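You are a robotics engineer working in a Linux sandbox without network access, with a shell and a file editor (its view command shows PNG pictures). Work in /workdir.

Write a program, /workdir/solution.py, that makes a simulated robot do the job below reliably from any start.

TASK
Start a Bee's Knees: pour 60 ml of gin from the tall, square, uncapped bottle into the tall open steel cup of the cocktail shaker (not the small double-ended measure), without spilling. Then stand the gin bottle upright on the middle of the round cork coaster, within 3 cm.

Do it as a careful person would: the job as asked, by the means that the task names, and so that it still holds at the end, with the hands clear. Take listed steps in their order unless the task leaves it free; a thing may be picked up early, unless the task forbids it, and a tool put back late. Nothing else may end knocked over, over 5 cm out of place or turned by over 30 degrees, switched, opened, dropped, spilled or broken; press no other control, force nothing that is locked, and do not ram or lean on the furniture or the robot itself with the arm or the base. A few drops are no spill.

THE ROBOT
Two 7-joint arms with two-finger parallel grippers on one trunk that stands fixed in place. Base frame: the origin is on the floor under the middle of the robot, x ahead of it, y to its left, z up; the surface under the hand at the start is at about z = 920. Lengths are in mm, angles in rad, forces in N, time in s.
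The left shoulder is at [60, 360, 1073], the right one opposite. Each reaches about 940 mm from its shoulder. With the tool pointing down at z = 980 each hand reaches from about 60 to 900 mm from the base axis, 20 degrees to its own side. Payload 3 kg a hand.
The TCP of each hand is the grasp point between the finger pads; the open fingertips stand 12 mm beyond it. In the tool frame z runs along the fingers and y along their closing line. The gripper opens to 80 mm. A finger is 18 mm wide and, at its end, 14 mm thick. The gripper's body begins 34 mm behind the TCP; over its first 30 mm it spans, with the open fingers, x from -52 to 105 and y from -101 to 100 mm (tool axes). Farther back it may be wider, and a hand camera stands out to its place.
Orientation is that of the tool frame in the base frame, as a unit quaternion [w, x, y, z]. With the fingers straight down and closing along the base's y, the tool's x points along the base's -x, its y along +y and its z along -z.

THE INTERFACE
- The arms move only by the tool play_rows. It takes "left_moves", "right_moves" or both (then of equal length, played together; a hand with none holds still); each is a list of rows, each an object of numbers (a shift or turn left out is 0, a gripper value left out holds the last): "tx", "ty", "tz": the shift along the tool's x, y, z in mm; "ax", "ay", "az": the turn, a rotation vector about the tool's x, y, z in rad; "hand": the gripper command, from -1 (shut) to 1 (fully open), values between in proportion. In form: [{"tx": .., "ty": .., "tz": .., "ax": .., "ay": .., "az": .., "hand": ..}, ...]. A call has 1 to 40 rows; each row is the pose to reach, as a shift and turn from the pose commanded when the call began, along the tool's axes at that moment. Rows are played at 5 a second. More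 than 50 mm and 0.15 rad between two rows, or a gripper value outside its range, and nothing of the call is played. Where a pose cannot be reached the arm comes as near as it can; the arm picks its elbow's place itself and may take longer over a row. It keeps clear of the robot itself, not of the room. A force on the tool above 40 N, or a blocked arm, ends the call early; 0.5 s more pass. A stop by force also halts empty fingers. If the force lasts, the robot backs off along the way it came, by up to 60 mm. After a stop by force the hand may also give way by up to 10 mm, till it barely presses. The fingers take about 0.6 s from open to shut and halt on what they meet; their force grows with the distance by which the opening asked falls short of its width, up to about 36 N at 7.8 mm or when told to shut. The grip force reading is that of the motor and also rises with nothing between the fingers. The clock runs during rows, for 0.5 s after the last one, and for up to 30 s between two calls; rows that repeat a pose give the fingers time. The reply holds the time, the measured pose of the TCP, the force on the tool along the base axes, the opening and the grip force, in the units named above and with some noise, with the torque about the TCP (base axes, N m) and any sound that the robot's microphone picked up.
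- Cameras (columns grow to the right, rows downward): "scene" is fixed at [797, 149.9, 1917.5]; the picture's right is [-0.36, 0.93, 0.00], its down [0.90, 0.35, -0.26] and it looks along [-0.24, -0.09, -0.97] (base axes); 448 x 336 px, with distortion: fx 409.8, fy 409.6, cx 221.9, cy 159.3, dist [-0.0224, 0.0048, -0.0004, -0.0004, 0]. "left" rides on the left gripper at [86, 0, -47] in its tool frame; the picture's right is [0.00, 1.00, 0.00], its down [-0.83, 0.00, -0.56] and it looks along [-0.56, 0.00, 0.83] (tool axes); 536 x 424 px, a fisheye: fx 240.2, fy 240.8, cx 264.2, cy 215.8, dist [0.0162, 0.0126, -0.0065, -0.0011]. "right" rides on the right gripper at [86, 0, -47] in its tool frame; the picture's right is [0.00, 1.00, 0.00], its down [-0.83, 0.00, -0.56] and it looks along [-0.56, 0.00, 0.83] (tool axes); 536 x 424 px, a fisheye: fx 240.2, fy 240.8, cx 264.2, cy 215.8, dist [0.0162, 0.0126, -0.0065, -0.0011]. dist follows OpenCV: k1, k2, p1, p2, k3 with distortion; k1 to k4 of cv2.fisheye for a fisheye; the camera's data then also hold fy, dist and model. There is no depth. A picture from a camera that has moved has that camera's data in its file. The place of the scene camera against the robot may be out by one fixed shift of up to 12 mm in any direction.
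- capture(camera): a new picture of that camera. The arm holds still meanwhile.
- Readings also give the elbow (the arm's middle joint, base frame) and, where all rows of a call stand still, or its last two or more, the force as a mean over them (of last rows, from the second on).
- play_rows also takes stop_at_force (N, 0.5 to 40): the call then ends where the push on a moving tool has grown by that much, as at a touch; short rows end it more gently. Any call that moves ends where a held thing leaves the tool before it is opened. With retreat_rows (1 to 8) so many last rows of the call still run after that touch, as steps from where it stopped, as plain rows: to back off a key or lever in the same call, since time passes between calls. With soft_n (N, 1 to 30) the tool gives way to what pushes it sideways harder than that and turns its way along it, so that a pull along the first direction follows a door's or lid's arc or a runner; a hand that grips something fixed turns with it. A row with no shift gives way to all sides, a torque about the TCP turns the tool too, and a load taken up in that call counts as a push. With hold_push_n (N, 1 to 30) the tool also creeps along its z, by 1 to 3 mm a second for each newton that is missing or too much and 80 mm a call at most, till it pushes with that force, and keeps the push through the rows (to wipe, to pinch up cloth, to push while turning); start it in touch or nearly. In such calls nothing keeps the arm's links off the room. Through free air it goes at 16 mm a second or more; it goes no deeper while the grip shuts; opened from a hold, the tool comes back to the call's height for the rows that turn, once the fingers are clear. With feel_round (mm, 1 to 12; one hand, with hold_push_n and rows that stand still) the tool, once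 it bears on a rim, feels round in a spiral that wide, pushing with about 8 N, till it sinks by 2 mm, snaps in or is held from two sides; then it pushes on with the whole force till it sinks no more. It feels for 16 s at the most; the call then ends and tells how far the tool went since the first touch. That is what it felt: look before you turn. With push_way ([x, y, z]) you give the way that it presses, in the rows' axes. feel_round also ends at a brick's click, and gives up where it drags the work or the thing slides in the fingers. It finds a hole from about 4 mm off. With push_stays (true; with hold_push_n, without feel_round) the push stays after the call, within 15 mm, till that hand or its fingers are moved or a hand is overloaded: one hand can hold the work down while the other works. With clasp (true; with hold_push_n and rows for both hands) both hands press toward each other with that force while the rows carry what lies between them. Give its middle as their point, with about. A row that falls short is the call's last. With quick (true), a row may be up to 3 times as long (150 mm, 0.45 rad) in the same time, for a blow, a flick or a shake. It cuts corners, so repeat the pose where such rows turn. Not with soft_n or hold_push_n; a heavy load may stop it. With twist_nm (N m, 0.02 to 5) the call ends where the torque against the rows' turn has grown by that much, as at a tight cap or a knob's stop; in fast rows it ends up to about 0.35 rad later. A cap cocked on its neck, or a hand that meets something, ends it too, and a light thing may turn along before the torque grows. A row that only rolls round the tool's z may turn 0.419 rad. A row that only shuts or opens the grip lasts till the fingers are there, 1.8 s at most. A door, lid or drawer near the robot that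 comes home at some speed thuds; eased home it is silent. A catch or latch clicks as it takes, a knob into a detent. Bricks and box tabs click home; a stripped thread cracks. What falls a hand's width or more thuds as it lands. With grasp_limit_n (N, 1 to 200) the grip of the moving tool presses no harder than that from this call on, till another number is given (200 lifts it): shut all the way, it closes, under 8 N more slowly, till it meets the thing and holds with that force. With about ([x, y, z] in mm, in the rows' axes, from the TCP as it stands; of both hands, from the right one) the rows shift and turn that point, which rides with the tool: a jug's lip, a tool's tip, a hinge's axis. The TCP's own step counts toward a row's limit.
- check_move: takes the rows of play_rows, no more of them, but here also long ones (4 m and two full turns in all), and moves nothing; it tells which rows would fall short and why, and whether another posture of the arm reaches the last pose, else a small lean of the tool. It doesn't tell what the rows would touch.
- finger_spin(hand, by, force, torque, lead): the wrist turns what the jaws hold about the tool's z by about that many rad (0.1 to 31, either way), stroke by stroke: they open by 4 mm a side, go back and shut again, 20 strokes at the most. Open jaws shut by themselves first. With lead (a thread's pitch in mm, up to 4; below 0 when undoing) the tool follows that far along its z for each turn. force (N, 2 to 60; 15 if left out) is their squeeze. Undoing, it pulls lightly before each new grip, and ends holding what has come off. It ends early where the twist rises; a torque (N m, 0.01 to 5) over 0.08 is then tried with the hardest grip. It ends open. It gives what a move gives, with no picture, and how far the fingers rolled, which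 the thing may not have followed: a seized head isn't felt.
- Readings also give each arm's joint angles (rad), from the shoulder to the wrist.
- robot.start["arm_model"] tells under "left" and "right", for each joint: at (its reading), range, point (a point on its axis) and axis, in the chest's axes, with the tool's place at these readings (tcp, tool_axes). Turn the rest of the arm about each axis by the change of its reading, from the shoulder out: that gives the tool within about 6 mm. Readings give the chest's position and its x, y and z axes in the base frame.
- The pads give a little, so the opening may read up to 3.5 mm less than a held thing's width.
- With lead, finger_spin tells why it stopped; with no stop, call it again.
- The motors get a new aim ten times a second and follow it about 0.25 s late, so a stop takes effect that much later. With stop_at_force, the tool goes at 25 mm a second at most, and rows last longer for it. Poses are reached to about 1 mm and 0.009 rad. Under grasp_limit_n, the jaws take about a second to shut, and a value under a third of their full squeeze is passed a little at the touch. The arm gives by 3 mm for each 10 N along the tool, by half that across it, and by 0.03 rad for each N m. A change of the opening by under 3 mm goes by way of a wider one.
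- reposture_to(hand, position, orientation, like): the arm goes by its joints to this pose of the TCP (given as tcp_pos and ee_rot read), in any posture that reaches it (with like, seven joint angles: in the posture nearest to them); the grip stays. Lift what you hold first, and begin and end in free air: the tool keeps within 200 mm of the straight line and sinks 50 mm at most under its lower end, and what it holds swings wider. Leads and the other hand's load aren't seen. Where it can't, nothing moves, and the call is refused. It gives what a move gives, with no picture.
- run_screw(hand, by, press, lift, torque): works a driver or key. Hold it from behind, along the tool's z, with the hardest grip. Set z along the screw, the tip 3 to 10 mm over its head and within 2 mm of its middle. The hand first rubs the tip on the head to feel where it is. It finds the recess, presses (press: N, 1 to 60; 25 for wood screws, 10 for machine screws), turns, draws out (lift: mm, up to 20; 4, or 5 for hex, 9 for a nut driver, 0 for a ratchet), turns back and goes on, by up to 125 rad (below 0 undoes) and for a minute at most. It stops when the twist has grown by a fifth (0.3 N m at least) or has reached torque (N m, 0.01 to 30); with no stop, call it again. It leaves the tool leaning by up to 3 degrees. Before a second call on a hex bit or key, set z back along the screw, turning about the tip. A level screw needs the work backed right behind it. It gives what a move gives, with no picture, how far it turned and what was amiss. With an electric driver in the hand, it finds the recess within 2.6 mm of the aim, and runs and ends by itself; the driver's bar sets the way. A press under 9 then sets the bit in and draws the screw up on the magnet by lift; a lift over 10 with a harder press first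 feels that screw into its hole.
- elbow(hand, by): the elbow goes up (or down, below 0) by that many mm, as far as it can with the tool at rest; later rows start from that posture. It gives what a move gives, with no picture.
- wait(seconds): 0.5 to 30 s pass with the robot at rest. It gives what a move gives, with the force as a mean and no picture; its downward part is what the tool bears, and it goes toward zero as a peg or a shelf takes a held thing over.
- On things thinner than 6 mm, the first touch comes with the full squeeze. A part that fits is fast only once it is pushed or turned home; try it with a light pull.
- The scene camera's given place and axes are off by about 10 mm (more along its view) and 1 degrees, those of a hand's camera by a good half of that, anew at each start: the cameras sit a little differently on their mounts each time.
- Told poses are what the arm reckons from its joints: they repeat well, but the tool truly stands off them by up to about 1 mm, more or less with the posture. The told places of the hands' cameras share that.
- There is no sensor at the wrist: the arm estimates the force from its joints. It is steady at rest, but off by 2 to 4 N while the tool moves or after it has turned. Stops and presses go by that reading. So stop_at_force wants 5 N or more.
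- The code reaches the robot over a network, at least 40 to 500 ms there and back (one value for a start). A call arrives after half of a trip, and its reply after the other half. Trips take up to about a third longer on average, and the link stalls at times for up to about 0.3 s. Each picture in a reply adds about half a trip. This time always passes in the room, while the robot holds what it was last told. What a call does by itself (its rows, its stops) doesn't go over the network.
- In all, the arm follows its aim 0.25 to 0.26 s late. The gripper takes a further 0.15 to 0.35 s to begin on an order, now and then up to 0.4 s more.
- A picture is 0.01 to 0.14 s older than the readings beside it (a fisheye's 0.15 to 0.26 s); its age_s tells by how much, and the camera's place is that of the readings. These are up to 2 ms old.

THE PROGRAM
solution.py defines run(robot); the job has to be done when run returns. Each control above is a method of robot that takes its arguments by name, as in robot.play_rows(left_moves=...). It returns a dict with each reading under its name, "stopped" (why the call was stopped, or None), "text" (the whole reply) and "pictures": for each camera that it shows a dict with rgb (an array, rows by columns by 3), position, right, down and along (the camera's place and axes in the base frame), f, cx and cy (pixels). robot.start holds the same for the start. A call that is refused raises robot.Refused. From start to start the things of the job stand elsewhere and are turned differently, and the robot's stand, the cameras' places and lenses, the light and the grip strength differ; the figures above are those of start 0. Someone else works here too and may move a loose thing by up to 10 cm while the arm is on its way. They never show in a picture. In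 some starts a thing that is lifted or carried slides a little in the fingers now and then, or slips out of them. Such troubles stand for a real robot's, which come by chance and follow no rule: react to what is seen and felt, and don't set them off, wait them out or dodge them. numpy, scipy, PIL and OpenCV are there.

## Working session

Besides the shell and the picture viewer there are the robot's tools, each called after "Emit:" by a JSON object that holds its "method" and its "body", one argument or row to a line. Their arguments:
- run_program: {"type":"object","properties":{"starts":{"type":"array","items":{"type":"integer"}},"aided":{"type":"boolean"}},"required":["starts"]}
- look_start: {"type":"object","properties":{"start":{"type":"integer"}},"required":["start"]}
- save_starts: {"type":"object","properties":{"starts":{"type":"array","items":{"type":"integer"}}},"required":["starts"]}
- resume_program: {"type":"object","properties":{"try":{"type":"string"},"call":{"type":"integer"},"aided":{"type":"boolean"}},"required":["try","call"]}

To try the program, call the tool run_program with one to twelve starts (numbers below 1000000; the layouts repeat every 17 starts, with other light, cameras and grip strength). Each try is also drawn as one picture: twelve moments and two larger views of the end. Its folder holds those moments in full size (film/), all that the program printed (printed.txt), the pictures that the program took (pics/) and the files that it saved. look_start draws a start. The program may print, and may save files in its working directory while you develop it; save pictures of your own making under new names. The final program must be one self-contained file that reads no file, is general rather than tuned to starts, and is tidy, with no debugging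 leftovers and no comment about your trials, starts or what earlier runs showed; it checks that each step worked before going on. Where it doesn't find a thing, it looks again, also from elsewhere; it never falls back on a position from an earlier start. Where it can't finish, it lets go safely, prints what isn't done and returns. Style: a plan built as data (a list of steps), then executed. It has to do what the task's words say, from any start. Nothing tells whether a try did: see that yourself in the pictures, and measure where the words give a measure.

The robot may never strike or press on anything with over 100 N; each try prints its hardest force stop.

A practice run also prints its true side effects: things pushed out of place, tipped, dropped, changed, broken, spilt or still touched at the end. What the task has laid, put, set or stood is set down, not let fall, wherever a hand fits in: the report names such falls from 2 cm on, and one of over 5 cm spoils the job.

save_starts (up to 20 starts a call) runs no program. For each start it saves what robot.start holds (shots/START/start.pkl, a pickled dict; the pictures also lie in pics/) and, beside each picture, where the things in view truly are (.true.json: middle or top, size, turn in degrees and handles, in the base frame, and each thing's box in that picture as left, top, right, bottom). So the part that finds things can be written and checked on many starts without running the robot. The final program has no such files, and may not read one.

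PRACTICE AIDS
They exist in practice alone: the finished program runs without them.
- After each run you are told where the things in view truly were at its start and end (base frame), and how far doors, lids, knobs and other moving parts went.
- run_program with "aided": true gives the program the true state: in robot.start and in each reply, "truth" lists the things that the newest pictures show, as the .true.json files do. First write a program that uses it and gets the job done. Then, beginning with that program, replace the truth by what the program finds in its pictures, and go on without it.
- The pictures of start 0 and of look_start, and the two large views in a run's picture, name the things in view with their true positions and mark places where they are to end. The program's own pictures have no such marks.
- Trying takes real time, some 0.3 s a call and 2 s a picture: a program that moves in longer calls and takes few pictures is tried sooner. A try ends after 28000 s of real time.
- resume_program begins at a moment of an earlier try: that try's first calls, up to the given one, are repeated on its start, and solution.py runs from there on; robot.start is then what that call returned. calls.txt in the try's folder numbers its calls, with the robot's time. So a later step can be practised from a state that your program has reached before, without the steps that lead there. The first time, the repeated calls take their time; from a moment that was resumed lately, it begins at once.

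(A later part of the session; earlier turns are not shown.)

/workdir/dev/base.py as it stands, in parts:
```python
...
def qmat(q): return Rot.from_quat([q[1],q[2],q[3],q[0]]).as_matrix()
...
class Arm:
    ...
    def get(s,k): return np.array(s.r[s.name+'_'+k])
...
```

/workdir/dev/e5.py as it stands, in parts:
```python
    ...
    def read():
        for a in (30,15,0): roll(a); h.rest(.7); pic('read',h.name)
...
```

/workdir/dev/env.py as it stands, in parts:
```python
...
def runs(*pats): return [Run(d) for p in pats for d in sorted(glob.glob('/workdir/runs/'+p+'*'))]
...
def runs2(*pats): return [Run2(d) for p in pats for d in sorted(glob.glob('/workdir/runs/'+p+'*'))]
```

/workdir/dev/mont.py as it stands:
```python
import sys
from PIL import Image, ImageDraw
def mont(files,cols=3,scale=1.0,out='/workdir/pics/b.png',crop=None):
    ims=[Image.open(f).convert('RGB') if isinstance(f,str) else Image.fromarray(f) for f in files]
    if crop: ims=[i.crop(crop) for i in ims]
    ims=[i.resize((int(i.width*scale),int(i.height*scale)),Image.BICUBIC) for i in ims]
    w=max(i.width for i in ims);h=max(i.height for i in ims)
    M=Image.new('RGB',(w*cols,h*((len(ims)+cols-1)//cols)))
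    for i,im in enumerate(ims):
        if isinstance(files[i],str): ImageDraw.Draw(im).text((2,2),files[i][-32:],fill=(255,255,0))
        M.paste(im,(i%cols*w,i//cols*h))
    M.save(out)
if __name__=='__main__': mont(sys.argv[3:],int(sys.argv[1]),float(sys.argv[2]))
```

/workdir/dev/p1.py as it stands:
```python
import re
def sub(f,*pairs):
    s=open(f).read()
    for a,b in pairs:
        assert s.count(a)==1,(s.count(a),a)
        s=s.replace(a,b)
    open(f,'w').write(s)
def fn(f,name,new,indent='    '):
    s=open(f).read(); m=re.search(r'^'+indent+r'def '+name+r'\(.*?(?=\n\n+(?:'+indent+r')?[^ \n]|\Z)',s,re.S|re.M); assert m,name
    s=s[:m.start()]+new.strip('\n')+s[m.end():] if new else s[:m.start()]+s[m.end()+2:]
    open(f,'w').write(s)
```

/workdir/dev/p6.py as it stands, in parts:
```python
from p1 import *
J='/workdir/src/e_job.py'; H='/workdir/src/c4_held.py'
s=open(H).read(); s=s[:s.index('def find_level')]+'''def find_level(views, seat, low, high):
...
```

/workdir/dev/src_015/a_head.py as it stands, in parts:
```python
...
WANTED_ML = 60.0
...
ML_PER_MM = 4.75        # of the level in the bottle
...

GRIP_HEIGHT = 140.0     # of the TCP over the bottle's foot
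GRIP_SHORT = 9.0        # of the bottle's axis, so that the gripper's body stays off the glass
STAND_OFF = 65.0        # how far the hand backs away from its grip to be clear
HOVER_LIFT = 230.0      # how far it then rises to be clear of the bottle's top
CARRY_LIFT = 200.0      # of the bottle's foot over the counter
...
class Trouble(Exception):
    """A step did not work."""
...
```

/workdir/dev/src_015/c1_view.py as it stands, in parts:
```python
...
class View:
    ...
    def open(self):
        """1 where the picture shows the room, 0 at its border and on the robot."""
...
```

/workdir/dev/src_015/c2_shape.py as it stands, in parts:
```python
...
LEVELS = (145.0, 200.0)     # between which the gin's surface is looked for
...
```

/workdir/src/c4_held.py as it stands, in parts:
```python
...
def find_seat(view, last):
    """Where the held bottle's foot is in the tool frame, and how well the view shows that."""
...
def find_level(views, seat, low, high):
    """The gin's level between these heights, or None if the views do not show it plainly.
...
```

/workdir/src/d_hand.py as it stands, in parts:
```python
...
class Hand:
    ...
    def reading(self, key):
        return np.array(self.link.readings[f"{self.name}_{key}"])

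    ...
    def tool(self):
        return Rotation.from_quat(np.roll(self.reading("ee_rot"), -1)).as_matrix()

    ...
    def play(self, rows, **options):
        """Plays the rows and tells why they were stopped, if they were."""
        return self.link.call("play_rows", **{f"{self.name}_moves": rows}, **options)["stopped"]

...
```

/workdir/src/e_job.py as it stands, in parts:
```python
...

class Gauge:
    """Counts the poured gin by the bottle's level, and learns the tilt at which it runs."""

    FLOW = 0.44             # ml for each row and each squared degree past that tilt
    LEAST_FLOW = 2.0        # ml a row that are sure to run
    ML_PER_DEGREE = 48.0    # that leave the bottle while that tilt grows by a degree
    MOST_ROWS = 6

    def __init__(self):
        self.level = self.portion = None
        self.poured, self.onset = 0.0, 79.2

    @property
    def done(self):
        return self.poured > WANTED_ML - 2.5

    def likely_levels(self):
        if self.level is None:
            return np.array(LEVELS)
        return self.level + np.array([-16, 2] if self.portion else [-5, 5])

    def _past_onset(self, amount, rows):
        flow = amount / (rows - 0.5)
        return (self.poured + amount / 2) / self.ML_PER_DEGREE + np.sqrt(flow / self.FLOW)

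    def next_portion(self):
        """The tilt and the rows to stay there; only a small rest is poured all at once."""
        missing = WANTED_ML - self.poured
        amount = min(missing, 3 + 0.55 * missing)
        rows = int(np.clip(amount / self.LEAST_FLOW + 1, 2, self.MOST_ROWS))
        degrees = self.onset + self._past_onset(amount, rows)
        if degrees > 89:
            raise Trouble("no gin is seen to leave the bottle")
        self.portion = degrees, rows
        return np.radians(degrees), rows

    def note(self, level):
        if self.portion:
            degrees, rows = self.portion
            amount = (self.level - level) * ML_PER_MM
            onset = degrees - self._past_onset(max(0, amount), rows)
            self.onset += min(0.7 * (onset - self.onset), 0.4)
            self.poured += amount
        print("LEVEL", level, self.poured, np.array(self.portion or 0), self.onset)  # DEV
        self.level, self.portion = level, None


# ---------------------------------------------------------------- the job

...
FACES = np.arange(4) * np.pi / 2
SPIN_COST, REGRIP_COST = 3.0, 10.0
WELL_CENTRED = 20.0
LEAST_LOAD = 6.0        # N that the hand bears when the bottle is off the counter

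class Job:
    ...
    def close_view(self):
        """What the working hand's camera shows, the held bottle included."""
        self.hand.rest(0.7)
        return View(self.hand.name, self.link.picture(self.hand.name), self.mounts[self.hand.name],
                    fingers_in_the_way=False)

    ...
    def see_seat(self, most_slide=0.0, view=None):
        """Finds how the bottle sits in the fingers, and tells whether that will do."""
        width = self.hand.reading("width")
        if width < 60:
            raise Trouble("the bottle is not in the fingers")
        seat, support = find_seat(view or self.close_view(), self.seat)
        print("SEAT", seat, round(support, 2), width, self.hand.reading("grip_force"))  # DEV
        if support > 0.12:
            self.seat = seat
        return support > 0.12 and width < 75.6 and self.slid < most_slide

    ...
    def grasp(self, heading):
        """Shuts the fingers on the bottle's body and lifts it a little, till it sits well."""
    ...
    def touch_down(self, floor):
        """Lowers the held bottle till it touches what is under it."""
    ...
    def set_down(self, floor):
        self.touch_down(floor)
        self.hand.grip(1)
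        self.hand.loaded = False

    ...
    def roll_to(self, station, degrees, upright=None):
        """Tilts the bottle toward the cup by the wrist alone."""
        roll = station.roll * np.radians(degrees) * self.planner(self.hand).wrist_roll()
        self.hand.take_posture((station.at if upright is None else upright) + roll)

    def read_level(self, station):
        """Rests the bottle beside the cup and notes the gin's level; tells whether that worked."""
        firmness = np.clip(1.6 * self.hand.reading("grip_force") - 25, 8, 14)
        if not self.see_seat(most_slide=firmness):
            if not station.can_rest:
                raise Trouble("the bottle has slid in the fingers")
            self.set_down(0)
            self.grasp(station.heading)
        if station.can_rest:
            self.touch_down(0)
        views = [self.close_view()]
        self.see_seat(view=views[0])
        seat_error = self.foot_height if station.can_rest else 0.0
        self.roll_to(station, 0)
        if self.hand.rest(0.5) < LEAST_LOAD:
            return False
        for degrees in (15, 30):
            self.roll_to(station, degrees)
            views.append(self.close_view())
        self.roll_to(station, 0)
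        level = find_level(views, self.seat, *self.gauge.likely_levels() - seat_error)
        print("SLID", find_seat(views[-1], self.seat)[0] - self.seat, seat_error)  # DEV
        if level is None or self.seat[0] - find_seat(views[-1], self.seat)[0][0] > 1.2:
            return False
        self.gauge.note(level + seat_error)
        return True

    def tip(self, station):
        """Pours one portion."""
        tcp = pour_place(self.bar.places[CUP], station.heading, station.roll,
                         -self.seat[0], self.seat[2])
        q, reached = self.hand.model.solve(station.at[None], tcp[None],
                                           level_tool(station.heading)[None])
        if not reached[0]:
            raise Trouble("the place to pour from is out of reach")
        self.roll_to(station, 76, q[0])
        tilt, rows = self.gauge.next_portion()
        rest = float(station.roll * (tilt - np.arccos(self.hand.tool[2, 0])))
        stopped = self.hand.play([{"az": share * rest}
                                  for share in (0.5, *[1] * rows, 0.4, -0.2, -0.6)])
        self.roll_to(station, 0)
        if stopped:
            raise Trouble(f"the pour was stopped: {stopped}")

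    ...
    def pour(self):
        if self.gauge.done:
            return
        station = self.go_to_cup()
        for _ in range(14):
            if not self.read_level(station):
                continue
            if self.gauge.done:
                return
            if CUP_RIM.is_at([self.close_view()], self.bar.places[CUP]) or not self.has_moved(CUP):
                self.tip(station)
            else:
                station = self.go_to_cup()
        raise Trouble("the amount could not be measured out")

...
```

```bash
cd /workdir/dev; cat > tq.py <<'E'
from env import *
for r in runs2('016'):
    for i,(n,kw,R) in enumerate(r.log):
        for h in ('left','right'):
            m=kw.get(h+'_moves')
            if m and list(m[0])==['az']:
                P=r.log[i-1][2]; T=qmat(P[h+'_ee_rot']); b=[t for t in P.get('truth') or [] if t['name']=='gin bottle']
                print(r.name,i,np.array(P[h+'_force']),np.array(P[h+'_ft_torque'])@T,P[h+'_width'],(np.array(b[0]['centre'])-P[h+'_tcp_pos'])@T-[152,0,0] if b else '')
E
python tq.py; grep -h "" /workdir/runs/0{01,02,03,04,05,06,07,08}*/printed.txt 2>/dev/null | head -0; ls; ls ../runs | head -40 | tr '\n' ' '
```

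```text
016_start38 90 [  0.2  -1.3 -14.8] [-0.09 -0.1  -0.29] 75.1 [-144.07    0.36    9.01]
016_start38 111 [ -0.5  -4.5 -12.5] [-0.17 -0.6  -0.33] 74.8 [-144.67    0.02    9.21]
016_start38 148 [  1.1  -3.5 -14.4] [-0.1  -0.13 -0.42] 74.8 [-148.78   -0.2     8.67]
016_start40 98 [ -1.5  -1.7 -16.5] [0.01 0.32 0.28] 74.9 [-149.08   -0.32   11.65]
016_start40 119 [ -0.5  -2.  -17.6] [-0.13  0.33  0.23] 74.9 [-151.21    0.19   11.5 ]
016_start40 140 [ -5.   -3.3 -16.6] [0.09 0.37 0.29] 74.9 [-152.05    0.04   11.57]
016_start51 152 [ -2.   -0.5 -15. ] [ 0.09 -0.09  0.66] 75.2 [-147.33    0.45    9.71]
016_start51 173 [ -3.4   0.4 -13.2] [ 0.26 -0.3   0.62] 75.2 [-149.07    0.08    8.86]
016_start51 202 [ -1.7  -0.8 -16.4] [-0.06  0.02  0.37] 75.2 [-145.87    0.07   10.89]
016_start51 231 [ -4.4  -1.  -14.6] [-0.12 -0.27  0.49] 76.6 [-154.4     0.14    8.56]
016_start51 260 [ -2.7  -1.7 -13.7] [ 0.1  -0.38  0.23] 75.2 [-140.09    0.47    7.64]
016_start59 160 [ -1.7  -3.2 -15.8] [ 0.42 -0.3  -0.68] 74.9 [-140.34    0.36   11.65]
016_start59 181 [  0.   -2.5 -15. ] [ 0.29 -0.17 -0.75] 74.9 [-140.64   -0.04   11.34]
016_start59 202 [ -1.9  -2.2 -14.5] [ 0.3  -0.45 -0.9 ] 74.9 [-147.76    0.92   11.31]
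016_start59 223 [ -0.9  -1.  -15.9] [ 0.49 -0.16 -0.91] 75.5 [-159.29    0.78   11.19]
016_start64 106 [ -3.5  -1.9 -13.1] [0.15 0.38 0.29] 75.1 [-141.28    0.22    7.97]
016_start64 191 [  0.1  -0.8 -14.1] [-0.12  0.21  0.57] 75.2 [-144.39   -0.49    8.2 ]
016_start64 212 [ -4.7  -1.4 -12.3] [0.24 0.27 0.27] 75.2 [-146.81   -0.33    7.8 ]
016_start64 233 [ -3.2  -1.5 -13.3] [0.11 0.28 0.41] 75.2 [-148.89    0.34    7.89]
016_start67 152 [  1.2  -0.3 -12. ] [ 0.46 -0.13  0.55] 74.9 [-150.74    0.08    9.97]
016_start67 173 [  0.5  -0.6 -11.1] [ 0.42 -0.15  0.79] 74.9 [-151.05   -0.12   10.54]
016_start67 194 [  0.1  -2.3 -12. ] [0.46 0.06 0.73] 74.9 [-151.22   -0.48   10.35]
base.py
cache_008_start35.pkl
cache_009_start34.pkl
cache_009_start36.pkl
cache_009_start37.pkl
cache_009_start38.pkl
cache_009_start39.pkl
cache_009_start40.pkl
cache_009_start41.pkl
cache_009_start42.pkl
cache_009_start43.pkl
cache_009_start44.pkl
cache_009_start45.pkl
cache_009_start46.pkl
e1.py
e2.py
e3.py
e4.py
e5.py
e6.py
e7.py
env.py
flow.pkl
ft.py
ft2.py
inhand.py
lg.py
lg2.py
lv.pkl
m1.txt
m2.txt
mk.sh
mock.out
mock.py
mont.py
old
p1.py
p2.py
p3.py
p4.py
p5.py
p6.py
pr.py
prof.pkl
rings.pkl
rings2.pkl
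shim.py
sl.py
sl2.py
src_015
t1.py
t10.py
t11.py
t12.py
t13.py
t14.py
t15.py
t16.py
t17.py
t18.py
t19.py
t2.py
t20.py
t21.py
t22.py
t23.py
t24.py
t25.py
t26.py
t27.py
t28.py
t29.py
t3.py
t30.py
t31.py
t32.py
t33.py
t34.py
t35.py
t36.py
t37.py
t4.py
t5.py
t6.py
t7.py
t8.py
t9.py
tq.py
trip.py
vis.py
wrap.py
002_start7 003_start16 004_start13 005_start17 005_start18 005_start19 005_start20 005_start21 005_start23 005_start25 005_start27 006_start11 006_start14 006_start5 006_start7 008_start35 009_start34 009_start36 009_start37 009_start38 009_start39 009_start40 009_start41 009_start42 009_start43 009_start44 009_start45 009_start46 010_start39 011_start39 012_start39 013_start51 013_start63 014_start51 014_start63 015_start38 015_start40 015_start51 015_start52 015_start53 
```

```bash
cd /workdir/dev; grep -n -i "GRIP_H\|GH *=\|hg *=" e[1-6].py old/* 2>/dev/null | head -20; cat mock.py; time python mock.py "" 2>&1 | tail -20
```

```text
e2.py:8:        R=side(h); d=R[:,2]; GH=160
e6.py:3:    h=self.hand; st=self.go_to_cup(); G=GRIP_HEIGHT
"""Kinematic stand-in for the robot, to exercise the job's control flow."""
import env
from env import *
exec(open('/workdir/dev/shim.py').read())
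class Refused(Exception): pass
class Mock:
    Refused=Refused
    def __init__(s,n,move=None,seed=0,slide=0):
        S=pickle.load(open(f'/workdir/shots/{n}/start.pkl','rb')); T=vis.truths(n); s.start=S; s.rng=np.random.default_rng(seed+100*n)
        s.q={h:np.array(S[h+'_joint angles']) for h in MODELS}; s.w={h:80. for h in MODELS}; b=T['gin bottle']
        s.foot=over(b['centre'],0); s.R=turn(np.radians(b['yaw'])*UP); s.P={CUP:np.array(T['cocktail shaker']['centre'][:2]),COASTER:np.array(T['coaster']['centre'][:2])}
        s.cl=clutter(b['centre'][0]); s.held=None; s.level=186.; s.move=move; s.mingap=(1e3,); s.calls=0; s.slide=slide; s.x0=min(300,s.P[COASTER][0]-70,s.P[CUP][0]-70) if n!=8 else 500
    def shove(s):
        old=s.foot[:2] if s.move=='bottle' else s.P[CUP if s.move=='cup' else COASTER]
        O=np.vstack([s.cl[:,:3]]+[np.r_[p,50] for p in (s.foot[:2],*s.P.values()) if norm(p-old)>1])
        for _ in range(200):
            new=old+s.rng.uniform(50,100)*way(s.rng.uniform(0,7))[:2]
            if (norm(O[:,:2]-new)-O[:,2]).min()>65 and s.x0+50<new[0]<985: break
        print('MOVE',new.round(),end=' | '); old[:]=new; s.move=None
    def set(s,h,q):
        s.q[h]=q; tcp,tool=MODELS[h].pose(q)
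        if s.held and s.held[0]==h: s.foot=tcp+tool@s.held[1]; s.R=tool@s.held[2]
        c,r=MODELS[h].balls(q[None],bool(s.held and s.held[0]==h and s.w[h]>60)); g=post_gaps(c,r,s.cl)[0]
        if tool[2,0]>.85 or not s.held: g=min(g,post_gaps(c,r,CUP.post(s.P[CUP]))[0])
        if not s.held: g=min(g,post_gaps(c[:,:FIRST_HAND_BALL],r[:FIRST_HAND_BALL],bottle_posts(s.foot))[0])
        s.mingap=min(s.mingap,(round(float(g)),s.calls))
        if s.move and s.calls>29 and (s.move=='bottle' or s.held and (s.move=='cup' or s.level<175)):
            if norm(tcp[:2]-(s.foot[:2] if s.move=='bottle' else s.P[CUP if s.move=='cup' else COASTER]))<300: s.shove()
    def reply(s,stopped=None):
        s.calls+=1; r={'stopped':stopped}
        for h,m in MODELS.items():
            t,R=m.pose(s.q[h]); r.update({h+'_joint angles':s.q[h],h+'_tcp_pos':t,h+'_ee_rot':np.roll(Rotation.from_matrix(R).as_quat(),1),h+'_width':s.w[h],h+'_grip_force':30,h+'_mean force':[0,0,-13.*bool(s.held)]})
        return r
    def wait(s,seconds): return s.reply()
    def reposture_to(s,hand,like,**k):
        for q in np.linspace(s.q[hand],like,5): s.set(hand,q)
        if s.held and s.held[0]==hand and s.rng.random()<s.slide: s.held[1][0]-=7
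        return s.reply()
    def play_rows(s,stop_at_force=None,**k):
        (key,rows),=k.items(); h=key[:-6]; m=MODELS[h]; t0,R0=m.pose(s.q[h]); assert 0<len(rows)<=40; last=np.zeros(6)
        for row in rows:
            v=np.array([row.get(x,0) for x in ROW_KEYS],float)
            if norm((v-last)[:3])>50 or norm((v-last)[3:])>.15: raise Refused('long row')
            last=v; q,ok=m.solve(s.q[h][None],(t0+R0@v[:3])[None],(R0@turn(v[3:]))[None],30); s.set(h,q[0]); t,R=m.pose(q[0])
            floor=920+6*(norm(s.foot[:2]-s.P[COASTER])<60)
            if s.held and s.held[0]==h and s.foot[2]<floor-.5:
                s.set(h,m.solve(q,(t+(floor-s.foot[2])*UP)[None],R[None])[0][0]); return s.reply('force')
            if row.get('hand')==1:
                if s.held and s.foot[2]>floor+8: print('  DROP',s.foot)
                s.w[h]=80.; s.held=None
            if row.get('hand')==-1 and not s.held:
                if norm((t-s.foot)[:2])>20: s.w[h]=0.
                else: s.w[h]=75. if t[2]<1150 else 28.; s.held=(h,(s.foot-t)@R,R.T@s.R)
        if list(rows[0])==['az']:
            n=len(rows)-4; a=np.degrees(np.arccos(R0[2,0])+abs(rows[1]['az']))
            for _ in range(2*n-1): s.level-=.22*max(0,a-79.4-(186-s.level)*4.75/48)**2/4.75
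            mouth=t0+R0@turn([0,0,rows[1]['az']])@(s.held[1]+[304,0,0])
            if norm(mouth[:2]-s.P[CUP])>20: print('  SPILL')
        return s.reply()
def go(n,verbose=(),**k):
    m=Mock(n,**k)
    def bar(self,views,spots):
        self.views=[]; self.bottle=np.r_[m.foot[:2],np.arctan2(m.R[1,0],m.R[0,0])+m.rng.normal(0,.03)]; self.places={k:p.copy() for k,p in m.P.items()}; self.clutter=list(m.cl)
        self.ground=np.array([[m.x0,-600],[1050,-600],[1050,600],[m.x0,600]],np.float32)
    Bar.__init__=bar; env.View=lambda *a,**k:type('V',(),dict(remount=lambda s,m:0,camera='left'))(); Link.picture=lambda s,c:0
    env.calibrate=lambda v:({'left':0,'right':0},0); env.refine_bottle=lambda v,p,f:np.r_[m.foot[:2],p[2]+(np.arctan2(m.R[1,0],m.R[0,0])-p[2]+np.pi/4)%(np.pi/2)-np.pi/4]
    env.bottle_support=lambda v,p,floor,sigma:.3*np.exp(-norm(p[:,:2]-m.foot[:2])**2/50); Kind.search=lambda s,v,p:(m.P[COASTER if s is COASTER else CUP].copy(),.5)
    env.has_slid=lambda v,s:abs(s[0]-m.held[1][0])>2; Kind.is_at=lambda s,v,p:norm(m.P[COASTER if s is COASTER else CUP]-p)<8; env.find_seat=lambda v,l:(m.held[1].copy(),.2); env.find_level=lambda v,s,lo,hi:m.level if lo<m.level<hi else None
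    env.print=lambda *a: (not a[0].isupper() or a[0] in verbose) and a[0][:4]!='Done' and print(*[np.round(x*1,1) if not isinstance(x,str) else x for x in a],end=' | ')
    t=time.time(); print(n,end=' '); run(m); print('   ml %.0f off %.0f'%((186-m.level)*4.75,norm(m.foot[:2]-m.P[COASTER])),'gap',m.mingap,'calls',m.calls,'%.0fs'%(time.time()-t))
if __name__=='__main__':
    for n in map(int,sys.argv[2:]) if sys.argv[2:] else range(17): go(n,**eval('dict(%s)'%sys.argv[1]))
0    ml 58 off 0 gap (29, 93) calls 176 6s
1    ml 58 off 0 gap (40, 51) calls 129 5s
2    ml 58 off 0 gap (31, 84) calls 174 5s
3    ml 58 off 0 gap (20, 38) calls 128 5s
4    ml 58 off 0 gap (40, 50) calls 129 4s
5    ml 58 off 0 gap (32, 50) calls 129 4s
6    ml 58 off 0 gap (40, 52) calls 128 3s
7    ml 58 off 0 gap (35, 122) calls 127 3s
8    ml 58 off 0 gap (21, 92) calls 178 6s
9    ml 58 off 0 gap (40, 51) calls 129 3s
10    ml 58 off 0 gap (28, 97) calls 165 6s
11    ml 58 off 0 gap (35, 118) calls 126 4s
12    ml 58 off 0 gap (19, 172) calls 183 21s
13    ml 58 off 0 gap (28, 39) calls 128 5s
14    ml 58 off 0 gap (40, 51) calls 129 5s
15    ml 58 off 0 gap (40, 96) calls 173 6s
16    ml 58 off 0 gap (40, 98) calls 175 7s
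real	1m38.261s
user	1m37.950s
sys	0m0.474s
```

```bash
cd /workdir/dev; cp -r ../src src_016; sed -i 's/^GRIP_HEIGHT = 140.0/GRIP_HEIGHT = 128.0/; s/^HOVER_LIFT = 230.0/HOVER_LIFT = 242.0/' ../src/a_head.py; python mock.py "" 2>&1 | tail -20; cp src_016/a_head.py ../src/
```

```text
0    ml 58 off 0 gap (30, 93) calls 176 6s
1    ml 58 off 0 gap (42, 38) calls 128 5s
2    ml 58 off 0 gap (29, 84) calls 174 5s
3    ml 58 off 0 gap (20, 38) calls 128 5s
4    ml 58 off 0 gap (42, 37) calls 129 5s
5    ml 58 off 0 gap (42, 38) calls 128 4s
6    ml 58 off 0 gap (38, 122) calls 127 3s
7    ml 58 off 0 gap (41, 122) calls 128 3s
8    ml 58 off 0 gap (22, 92) calls 176 6s
9    ml 58 off 0 gap (38, 35) calls 128 3s
10    ml 58 off 0 gap (27, 100) calls 165 6s
11    ml 58 off 0 gap (42, 38) calls 133 4s
12    ml 58 off 0 gap (25, 172) calls 183 22s
13    ml 58 off 0 gap (28, 38) calls 126 5s
14    ml 58 off 0 gap (42, 38) calls 129 5s
15    ml 58 off 0 gap (42, 83) calls 173 6s
16    ml 58 off 0 gap (38, 99) calls 175 7s
```

```bash
cd /workdir/dev; cat > p7.py <<'E'
from p1 import *
f='/workdir/src/e_job.py'
s=open(f).read(); a=s.index('class Gauge:'); b=s.index('# ---------------------------------------------------------------- the job')
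s=s[:a]+'''class Gauge:
    """Counts the poured gin by the bottle's level, and learns the tilt at which it runs."""

    YIELD = 3.1             # ml that one tip gives for each squared degree past that tilt
    ML_PER_DEGREE = 68.0    # that leave the bottle while that tilt grows by a degree

    def __init__(self):
        self.poured, self.onset = 0.0, 79.6
        self.level = None
        self.tipped = False     # since the last reading
        self.tilt = None        # of that tip in degrees, if the bottle followed the hand

    @property
    def done(self):
        return self.poured > WANTED_ML - 2.0

    def likely_levels(self):
        if self.level is None:
            return np.array(LEVELS)
        return self.level + np.array([-16, 2] if self.tipped else [-5, 5])

    def _past_onset(self, amount):
        return (self.poured + amount / 2) / self.ML_PER_DEGREE + np.sqrt(amount / self.YIELD)

    def next_tilt(self):
        """The tilt for the next portion; only a small rest is poured all at once."""
        missing = WANTED_ML - self.poured
        tilt = self.onset + self._past_onset(min(missing, 1.5 + 0.57 * missing))
        if tilt > 89:
            raise Trouble("no gin is seen to leave the bottle")
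        self.tipped, self.tilt = True, tilt
        return np.radians(tilt)

    def note(self, level):
        if self.tipped:
            amount = (self.level - level) * ML_PER_MM
            if self.tilt:
                onset = self.tilt - self._past_onset(max(0, amount))
                self.onset += min(0.6 * (onset - self.onset), 0.4)
            self.poured += amount
        print("LEVEL", level, self.poured, np.array(self.tilt or 0), np.array(self.onset))  # DEV
        self.level, self.tipped = level, False


'''+s[b:]
open(f,'w').write(s)
sub(f,('LEAST_LOAD = 6.0 ','PRIED_WIDTH = 75.45     # of the fingers when the bottle\'s weight has twisted them apart\nLEAST_LOAD = 6.0 '),
 ('width < 75.6','width < PRIED_WIDTH'),('range(14):\n            if not self.read','range(24):\n            if not self.read'))
fn(f,'read_level','''
    def read_level(self, station):
        """Rests the bottle beside the cup and notes the gin's level; tells whether that worked."""
        firmness = np.clip(1.6 * self.hand.reading("grip_force") - 25, 8, 14)
        if not self.see_seat(most_slide=firmness):
            if not station.can_rest:
                raise Trouble("the bottle has slid in the fingers")
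            self.set_down(0)
            self.grasp(station.heading)
        if station.can_rest:
            self.touch_down(0)
        views = [self.close_view()]
        self.see_seat(view=views[0])
        seat_error = self.foot_height if station.can_rest else 0.0
        self.roll_to(station, 0)
        if self.hand.rest(0.5) < LEAST_LOAD:
            return False
        for degrees in (15, 30):
            self.roll_to(station, degrees)
            views.append(self.close_view())
        self.roll_to(station, 0)
        level = find_level(views, self.seat, *self.gauge.likely_levels() - seat_error)
        print("SLID", find_seat(views[-1], self.seat)[0] - self.seat, seat_error)  # DEV
        if level is None or self.has_slid(station, views[-1], seat_error):
            return False
        self.gauge.note(level + seat_error)
        return True

    def has_slid(self, station, view, seat_error):
        """Whether the view shows the bottle lower in the fingers, and a touch bears that out."""
        slide = self.seat[0] - find_seat(view, self.seat)[0][0]
        if slide > 0.8 and station.can_rest:
            self.touch_down(0)
            slide = self.foot_height - seat_error
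            print("SLID", "felt", slide)  # DEV
            self.roll_to(station, 0)
        return slide > 1.0
''')
sub(f,('''        tilt, rows = self.gauge.next_portion()
        rest = float(station.roll * (tilt - np.arccos(self.hand.tool[2, 0])))
        stopped = self.hand.play([{"az": share * rest}
                                  for share in (0.5, *[1] * rows, 0.4, -0.2, -0.6)])
''','''        rest = float(station.roll * (self.gauge.next_tilt() - np.arccos(self.hand.tool[2, 0])))
        stopped = self.hand.play([{"az": share * rest} for share in TIP_SHARES])
        if self.hand.reading("width") > PRIED_WIDTH:
            self.gauge.tilt = None
'''),('SPIN_COST, REGRIP','TIP_SHARES = (0.5, 1, 1, 1, 1, 1, 1, 0.4, -0.2, -0.6)   # of the last degrees of a tip, by rows\nSPIN_COST, REGRIP'))
sub('/workdir/dev/mock.py',("for _ in range(2*n-1): s.level-=.22*max(0,a-79.4-(186-s.level)*4.75/48)**2/4.75","a+=s.rng.normal(0,.3)\n            for _ in range(10): s.level-=.77*max(0,a-80.3-(186-s.level)*4.75/65)**1.5/4.75"))
E
python p7.py; python mock.py "slide=.05" 0 1 3 4 5 6 7 10 2>&1 | tail -20; sh mk.sh shim.py wrap.py; cat ../src/c3_find.py
```

```text
0    ml 61 off 0 gap (29, 93) calls 253 7s
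1    ml 65 off 2 gap (40, 51) calls 145 5s
3    ml 65 off 2 gap (20, 38) calls 253 5s
4    ml 60 off 2 gap (40, 50) calls 151 5s
5    ml 61 off 0 gap (32, 50) calls 129 4s
6    ml 62 off 0 gap (39, 52) calls 166 3s
7    ml 61 off 3 gap (39, 138) calls 143 3s
10    ml 62 off 2 gap (28, 97) calls 178 6s
# ---------------------------------------------------------------- finding things

RING = way(np.radians(np.arange(0, 360, 10)))
RING_TANGENTS = np.cross(UP, RING)
WHOLE_GLASS = Glass(np.r_[np.arange(15, 180, 8.0), np.arange(180, 282, 5.0)])


def level_edges(views, grid):
    """The views' edge fields laid on one level grid and averaged, as complex numbers."""
    total, weights = 0, 1
    for view in views:
        pixels = view.project(grid)
        distance = norm(view.position - grid)
        weight = (cv2.erode(lookup(view.open, pixels), np.ones((5, 5)))
                  * np.clip(((view.position[2] - grid[..., 2]) / distance - 0.3) / 0.4, 0, 1)
                  * np.minimum(1, 2 * view.picture["f"] / distance))
        total = total + weight * (edge_field(blur(lookup(view.tones, pixels), 0.6)) @ [1, 1j])
        weights = weights + weight
    return (total / weights).astype(np.complex64)


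def consensus(supports, seen):
    """The mean support of what is in sight; of many views, those that give most are left out."""
    spare = max(0, len(supports) - 7)
    return (np.sort(supports, 0)[:len(supports) - spare].sum(0)
            / np.maximum(np.sum(seen, 0) - spare, len(supports) / 3))


def ring_support(views, rings):
    """How well the views show each level ring (x, y, radius, height)."""
    x, y, radius, height = rings.T
    points = (np.column_stack([x, y, COUNTER_Z + height])[:, None]
              + radius[:, None, None] * RING)
    return consensus([view.support(points, RING_TANGENTS, 0.8).mean(1) for view in views],
                     [view.sees(points).mean(1) for view in views])


def find_rings(views):
    """Level rings, as rims of round things are: rows of x, y, radius, height and support."""
    step, radii = 2.5, np.arange(14, 95, 2.5)
    x, y = np.meshgrid(*(fft.fftfreq(size, 1 / (size * step))
                         for size in counter_grid(step).shape[:2]), indexing="ij")
    off = np.hypot(x, y) - radii[:, None, None]
    narrow, wide = (np.exp(-0.5 * (off / width) ** 2) for width in (1.5, 7.0))
    kernels = narrow / narrow.sum((1, 2), keepdims=True) - wide / wide.sum((1, 2), keepdims=True) / 2
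    kernels = fft.fft2(kernels * np.exp(-2j * np.arctan2(x, y))).astype(np.complex64)
    kernels *= np.minimum(1, radii / 40)[:, None, None] ** 0.3
    candidates = []
    for height in np.arange(6, 215, 7.0):
        grid = counter_grid(step, height)
        votes = fft.ifft2(kernels * fft.fft2(level_edges(views, grid))).real
        best = votes.max(0)
        for i, j in np.argwhere((best > 0.09) & (best == ndimage.maximum_filter(best, 9))):
            candidates.append((*grid[i, j, :2], radii[votes[:, i, j].argmax()], height))
    rings = np.reshape(candidates, (-1, 4))
    return np.column_stack([rings, ring_support(views, rings)])


@dataclass(frozen=True)
class Kind:
    """A round thing: its level rings, the plainest first, and its side, as (radius, height)."""
    name: str
    least: float            # the support from which on it counts as seen
    rings: tuple
    side: tuple = ()

    def lines(self, eye, places):
        """Points and tangents of the lines that it shows to an eye, at each of these places."""
        feet = np.c_[places, np.full(len(places), COUNTER_Z)][:, None]
        aside = np.cross(feet - eye, UP)
        aside /= norm(aside)[..., None]
        lines = [(feet + radius * RING + height * UP, RING_TANGENTS + 0 * feet)
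                 for radius, height in self.rings]
        for ends, sense in itertools.product(zip(self.side, self.side[1:]), (-1, 1)):
            profile = np.linspace(*ends, 20 // (len(self.side) - 1))[1:-1]
            points = feet + sense * profile[:, :1] * aside + profile[:, 1:] * UP
            lines.append((points, np.gradient(points, axis=1) / 8))
        return [np.concatenate(part, 1) for part in zip(*lines)]

    def support(self, views, places, sigma=0.8):
        lines = [self.lines(view.position, places) for view in views]
        return consensus([view.support(*line, sigma).mean(1) for view, line in zip(views, lines)],
                         [view.sees(line[0]).mean(1) for view, line in zip(views, lines)])

    def fit(self, views, place):
        """The place near this one where the views show it best, and its support."""
        return climb(partial(self.support, views), place, (1, 1), 1)

    def is_at(self, views, place):
        support = self.support(views, place + lattice(*[np.linspace(-3, 3, 5)] * 2)).max()
        print("AGAIN", self.name, len(views), round(support, 2))  # DEV
        return support > self.least

    def search(self, views, place):
        """Its best fit within the distance by which someone may have moved it."""
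        shifts = lattice(*[np.arange(-120, 121, 3.0)] * 2)
        places = place + shifts[norm(shifts) <= 120]
        starts = [place, *places[np.argsort(-self.support(views, places))[:6]]]
        return max((self.fit(views, start) for start in starts), key=lambda fit: fit[1])

    def candidates(self, views, rings):
        """Its fits at the rings that are like its plainest, the best first."""
        alike = rings[(np.abs(rings[:, 2:4] - self.rings[0]) < [5, 12]).all(1)]
        return sorted((self.fit(views, ring[:2]) for ring in alike), key=lambda fit: -fit[1])

    def post(self, place):
        radius, height = np.max(self.rings, 0)
        return (place[0], place[1], radius + 1, COUNTER_Z + height + 2)


CUP = Kind("shaker's cup", 0.11, ((41.5, 150), (30, 0)), ((42, 150), (30, 0)))
CUP_RIM = Kind("rim of the shaker's cup", 0.2, CUP.rings[:1])
COASTER = Kind("coaster", 0.25, ((50.5, 4),))
BARWARE = (Kind("glass", 0.11, ((44, 112), (44, 94), (35, 2))),
           Kind("coupe", 0.11, ((44, 118), (39, 92), (36, 2))),
           Kind("measure", 0.1, ((25, 118), (22, 0)), ((25, 118), (9, 55), (22, 0))),
           Kind("shaker's lid", 0.12, ((17, 72), (41, 26), (44, 6))))


def bottle_support(views, poses, floor, sigma):
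    """How well the views show the outline of a bottle standing at each (x, y, yaw)."""
    total, weights = np.zeros(len(poses)), 40.0
    foot = over(poses[:, :2].mean(0), floor)
    shifts = np.c_[poses[:, :2] - foot[:2], np.zeros(len(poses))][:, None]
    yaws = np.unique(poses[:, 2])
    for view, yaw in itertools.product(views, yaws):
        points, normals, tangents = WHOLE_GLASS.outline(view.position, foot, turn(yaw * UP))
        rays = points - view.position
        pixel = norm(rays)[:, None] / view.picture["f"]
        weight = view.sees(points) * np.minimum(1, 2 * norm(rays[:, :2]) / norm(rays) / pixel[:, 0])
        points = points + shifts[poses[:, 2] == yaw]
        outside = points + (2 + sigma) * pixel * normals
        total[poses[:, 2] == yaw] += (view.support(points, tangents, sigma)
                                      - 0.6 * view.support(outside, tangents, sigma)) @ weight
        weights += weight.sum() / len(yaws)
    return total / weights


def fit_bottle(views, xy, floor):
    """The pose (x, y, yaw) near xy that fits the views best, and its support."""
    poses = lattice(*(np.arange(-6, 7, 3) + value for value in xy), np.radians(range(0, 90, 15)))
    start = poses[bottle_support(views, poses, floor, 1.5).argmax()]
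    return climb(partial(bottle_support, views, floor=floor, sigma=1.0), start, (1.6, 1.6, 0.08), 3)


def surface_support(views, poses, floor, sigma):
    """How well the views show the foot and the gin's surface at each (x, y, yaw, level)."""
    ring = INNER_WALL @ turn(np.outer(poses[:, 2], UP)).transpose(0, 2, 1)
    tangents = (np.roll(ring, -1, 1) - np.roll(ring, 1, 1)) / 8
    feet = np.c_[poses[:, :2], np.full(len(poses), COUNTER_Z + floor)][:, None]
    total, weights = 0, 20.0
    for view, height in itertools.product(views, (4.5, poses[:, 3, None, None])):
        points = feet + ring + height * UP
        weight = view.sees(points) * np.minimum(1, view.picture["f"] / norm(points - view.position))
        total = total + (weight * view.support(points, tangents, sigma)).sum(1)
        weights += weight.sum(1).mean()
    return total / weights


def refine_bottle(views, pose, floor):
    """The pose again, now with the level lines that show its yaw best."""
    def support(poses):
        return (bottle_support(views, poses[:, :3], floor, 1.0)
                + surface_support(views, poses, floor, 1.0))

    poses = lattice(pose[:1], pose[1:2], pose[2] + np.radians(np.arange(-18, 19, 3)),
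                    np.arange(*LEVELS))
    start = poses[surface_support(views, poses, floor, 1.5).argmax()]
    return climb(support, start, (0.8, 0.8, 0.02, 0.6), 2)[0][:3]


def bottle_candidates(views):
    """Places where the views show two upright edges about a bottle's width apart."""
    grid = counter_grid(6.0, area=BOTTLE_AREA)
    total, weights = 0, 1
    for view in views:
        rays = grid + 100 * UP - view.position
        aside = 44 * np.cross(rays, UP) / norm(rays[..., :2])[..., None]
        weight = np.minimum(1, 2 * view.picture["f"] * norm(rays[..., :2]) / norm(rays) ** 2)
        sides = [np.mean([view.support(grid + side * aside + height * UP, UP, 2.0)
                          for height in range(20, 200, 25)], 0) for side in (-1, 1)]
        total = total + weight * (np.minimum(*sides) + 0.3 * np.maximum(*sides))
        weights = weights + weight * view.sees(grid + 100 * UP)
    score = total / weights
    score -= blur(score, 5)
    peaks = score == ndimage.maximum_filter(score, 7)
    return grid[peaks][np.argsort(-score[peaks])[:8], :2]


def warmth(views, place):
    """How much redder than blue a disc on the counter is, against the pictures' own cast."""
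    points = over(place, COASTER_HEIGHT) + np.vstack([radius * RING for radius in (15, 30, 40)])
    red, _, blue = sum(view.sees(points) @ lookup(view.rgb, view.project(points))
                       / view.rgb.mean((0, 1)) for view in views)
    return (red - blue) / (red + blue + 1e-9)


class Bar:
    """What stands on the counter, as a survey's views show it."""

    def __init__(self, views, bare_spots):
        self.views = views
        rings = find_rings(views)
        self.bottle, support = max((fit_bottle(views, xy, floor) for xy in bottle_candidates(views)
                                    for floor in (0, COASTER_HEIGHT)), key=lambda fit: fit[1])
        if support < 0.16:
            raise Trouble("the gin bottle was not found")
        cups = [place for place, support in CUP.candidates(views, rings)
                if support > CUP.least and norm(place - self.bottle[:2]) > 70]
        coasters = [place for place, support in COASTER.candidates(views, rings)
                    if support > COASTER.least
                    and (warmth(views, place) > 0.12 or norm(place - self.bottle[:2]) < 30)]
        for kind, found in ((CUP, cups), (COASTER, coasters)):
            if not found:
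                raise Trouble(f"the {kind.name} was not found")
        self.places = {CUP: cups[0], COASTER: coasters[0]}
        self.bottle = refine_bottle(views, self.bottle, self.floor)
        known = np.array([self.bottle[:2], *self.places.values()])
        posts = [kind.post(place) for kind in BARWARE
                 for place, support in kind.candidates(views, rings) if support > kind.least]
        posts += [(x, y, radius + 2, COUNTER_Z + height + 5)
                  for x, y, radius, height, support in rings if support > 0.25]
        self.clutter = []
        for post in sorted(map(np.array, posts), key=lambda post: -post[3]):
            if norm(known - post[:2]).min() > 25 + post[2] and not any(
                    norm(post[:2] - kept[:2]) + post[2] < kept[2] + 4 for kept in self.clutter):
                self.clutter.append(post)
        self.ground = cv2.convexHull(np.vstack(
            [bare_spots, *(place + 70 * RING[:, :2] for place in known)]).astype(np.float32))

    @property
    def floor(self):
        """How high over the counter the bottle stands."""
        return COASTER_HEIGHT if self.off_coaster < COASTER_RADIUS else 0.0

    @property
    def off_coaster(self):
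        return norm(self.bottle[:2] - self.places[COASTER])

    def can_stand(self, xy):
        """Whether there is free counter for the bottle at this place."""
        posts = np.array(self.clutter + [kind.post(place) for kind, place in self.places.items()])
        return (cv2.pointPolygonTest(self.ground, tuple(map(float, xy)), True) > 55
                and (norm(posts[:, :2] - xy) - posts[:, 2]).min() > 55)
```

Emit:
{"method": "run_program", "body": {
  "starts": [112,114,66,102,104,110]
}}

```text
start 112: the program ran to its end; ended at 543 s after 339 calls; force stops 0; side effects: none; picture: runs/017_start112/film.png
truly, at the start (base frame, mm): gin bottle middle [518.0, -24.0, 1072.0], turned -104.0 degrees; cocktail shaker middle [976.0, 237.0, 995.0], turned -173.0 degrees; coaster middle [746.0, -190.0, 923.0], turned -63.0 degrees; jigger middle [615.0, 285.0, 978.0], turned -90.0 degrees; coupe glass middle [485.0, -305.0, 979.0], turned -90.0 degrees; cocktail glass middle [556.0, -206.0, 979.0], turned -90.0 degrees; cocktail strainer middle [476.0, 430.0, 925.0], turned 110.0 degrees; ice cube middle [717.0, 434.0, 984.0], turned 5.0 degrees; ice cube middle [695.0, 418.0, 962.0], turned 93.0 degrees; ice cube middle [757.0, 400.0, 986.0], turned -51.0 degrees; ice cube middle [679.0, 451.0, 962.0], turned -159.0 degrees
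truly, at the end (base frame, mm): gin bottle middle [745.0, -185.0, 1078.0], turned -72.0 degrees; cocktail shaker middle [976.0, 237.0, 995.0], turned -173.0 degrees; coaster middle [746.0, -190.0, 923.0], turned -63.0 degrees
209 Could not pour the gin into the shaker's cup: the bottle has slid in the fingers.
337 Done: 68 ml poured, and the bottle stands 1 mm from the coaster's middle.

start 114: the program ran to its end; ended at 647 s after 397 calls; force stops 0; side effects: none; picture: runs/017_start114/film.png
truly, at the start (base frame, mm): gin bottle middle [477.0, -62.0, 1072.0], turned -117.0 degrees; cocktail shaker middle [760.0, -31.0, 995.0], turned 80.0 degrees; coaster middle [927.0, -101.0, 923.0], turned 166.0 degrees; cocktail glass middle [506.0, -206.0, 979.0], turned -90.0 degrees; coupe glass middle [435.0, -305.0, 979.0], turned -90.0 degrees; lemon middle [561.0, -445.0, 951.0]; lemon middle [584.0, -494.0, 953.0]; lemon dish middle [570.0, -470.0, 939.0], turned -90.0 degrees; lemon twist middle [360.0, -452.0, 932.0], turned -90.0 degrees; lemon twist middle [376.0, -467.0, 932.0], turned -90.0 degrees; garnish dish middle [375.0, -460.0, 929.0], turned -90.0 degrees
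truly, at the end (base frame, mm): gin bottle middle [927.0, -103.0, 1078.0], turned -132.0 degrees; cocktail shaker middle [760.0, -31.0, 995.0], turned 80.0 degrees; coaster middle [927.0, -101.0, 923.0], turned 166.0 degrees
143 Could not pour the gin into the shaker's cup: the left hand did not arrive: stopped in row 3 (left hand): the force on the tool changed by as much as was asked; the commanded pose now lies on the row's line, as far along as the tool got.
204 Could not pour the gin into the shaker's cup: the bottle has slipped.
397 Done: 59 ml poured, and the bottle stands 0 mm from the coaster's middle.

start 66: the program ran to its end; ended at 398 s after 273 calls; force stops 0; side effects: none; picture: runs/017_start66/film.png
truly, at the start (base frame, mm): gin bottle middle [888.0, -10.0, 1072.0], turned 114.0 degrees; cocktail shaker middle [717.0, -222.0, 995.0], turned 28.0 degrees; coaster middle [488.0, 162.0, 923.0], turned -137.0 degrees; gin bottle cap middle [770.0, 260.0, 929.0], turned 90.0 degrees
truly, at the end (base frame, mm): gin bottle middle [485.0, 161.0, 1078.0], turned 148.0 degrees; cocktail shaker middle [717.0, -222.0, 995.0], turned 28.0 degrees; coaster middle [488.0, 162.0, 923.0], turned -137.0 degrees
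truly, parts that move: empty swing-top bottle stopper turns from 0 (shut) to 180 (open) degrees: -0 at the start, -0 to -0 on the way, -0 at the end; empty swing-top bottle bail turns from 0 (shut) to 170 (open) degrees: -0 at the start, -0 to -0 on the way, -0 at the end; empty swing-top bottle lever turns from 0 (shut) to 135 (open) degrees: -0 at the start, -0 to -0 on the way, -0 at the end; middle bar drawer slides from 0 (shut) to 320 (open) mm: 0 at the start, 0 to 0 on the way, 0 at the end
273 Done: 63 ml poured, and the bottle stands 0 mm from the coaster's middle.

start 102: the program ran to its end; ended at 452 s after 261 calls; force stops 0; side effects: none; picture: runs/017_start102/film.png
truly, at the start (base frame, mm): gin bottle middle [808.0, 172.0, 1072.0], turned 30.0 degrees; cocktail shaker middle [654.0, 225.0, 995.0], turned -29.0 degrees; coaster middle [714.0, -38.0, 923.0], turned 74.0 degrees; cocktail glass middle [506.0, -106.0, 979.0], turned -90.0 degrees; coupe glass middle [435.0, -205.0, 979.0], turned -90.0 degrees; lemon middle [561.0, -345.0, 951.0]
truly, at the end (base frame, mm): gin bottle middle [715.0, -38.0, 1078.0], turned 96.0 degrees; cocktail shaker middle [654.0, 225.0, 995.0], turned -29.0 degrees; coaster middle [714.0, -38.0, 923.0], turned 74.0 degrees
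truly, parts that move: empty swing-top bottle stopper turns from 0 (shut) to 180 (open) degrees: -0 at the start, -0 to -0 on the way, -0 at the end; middle bar drawer slides from 0 (shut) to 320 (open) mm: 0 at the start, 0 to 0 on the way, 0 at the end
260 Done: 65 ml poured, and the bottle stands 0 mm from the coaster's middle.

start 104: the program ran to its end; ended at 574 s after 373 calls; force stops 0; side effects: none; picture: runs/017_start104/film.png
truly, at the start (base frame, mm): gin bottle middle [674.0, -171.0, 1072.0], turned -143.0 degrees; cocktail shaker middle [823.0, 151.0, 995.0], turned -171.0 degrees; coaster middle [932.0, -249.0, 923.0], turned -101.0 degrees; cocktail glass middle [506.0, -206.0, 979.0], turned -90.0 degrees; coupe glass middle [435.0, -305.0, 979.0], turned -90.0 degrees; jigger middle [565.0, 285.0, 978.0], turned -90.0 degrees
truly, at the end (base frame, mm): gin bottle middle [928.0, -249.0, 1078.0], turned -114.0 degrees; cocktail shaker middle [823.0, 151.0, 995.0], turned -171.0 degrees; coaster middle [933.0, -249.0, 923.0], turned -101.0 degrees
373 Done: 64 ml poured, and the bottle stands 1 mm from the coaster's middle.

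start 110: the program ran to its end; ended at 405 s after 244 calls; force stops 0; side effects: none; picture: runs/017_start110/film.png
truly, at the start (base frame, mm): gin bottle middle [837.0, -160.0, 1072.0], turned 149.0 degrees; cocktail shaker middle [671.0, -201.0, 995.0], turned 31.0 degrees; coaster middle [600.0, 251.0, 923.0], turned -131.0 degrees
truly, at the end (base frame, mm): gin bottle middle [600.0, 252.0, 1078.0], turned 96.0 degrees; cocktail shaker middle [671.0, -201.0, 995.0], turned 31.0 degrees; coaster middle [600.0, 251.0, 923.0], turned -131.0 degrees
truly, parts that move: honey syrup bottle lever turns from 0 (shut) to 135 (open) degrees: 25 at the start, 25 to 25 on the way, 25 at the end; honey syrup bottle stopper turns from 0 (shut) to 180 (open) degrees: -63.8 at the start, -63.8 to -63.8 on the way, -63.8 at the end; middle bar drawer slides from 0 (shut) to 320 (open) mm: 0 at the start, 0 to 0 on the way, 0 at the end
243 Done: 63 ml poured, and the bottle stands 0 mm from the coaster's middle.
```

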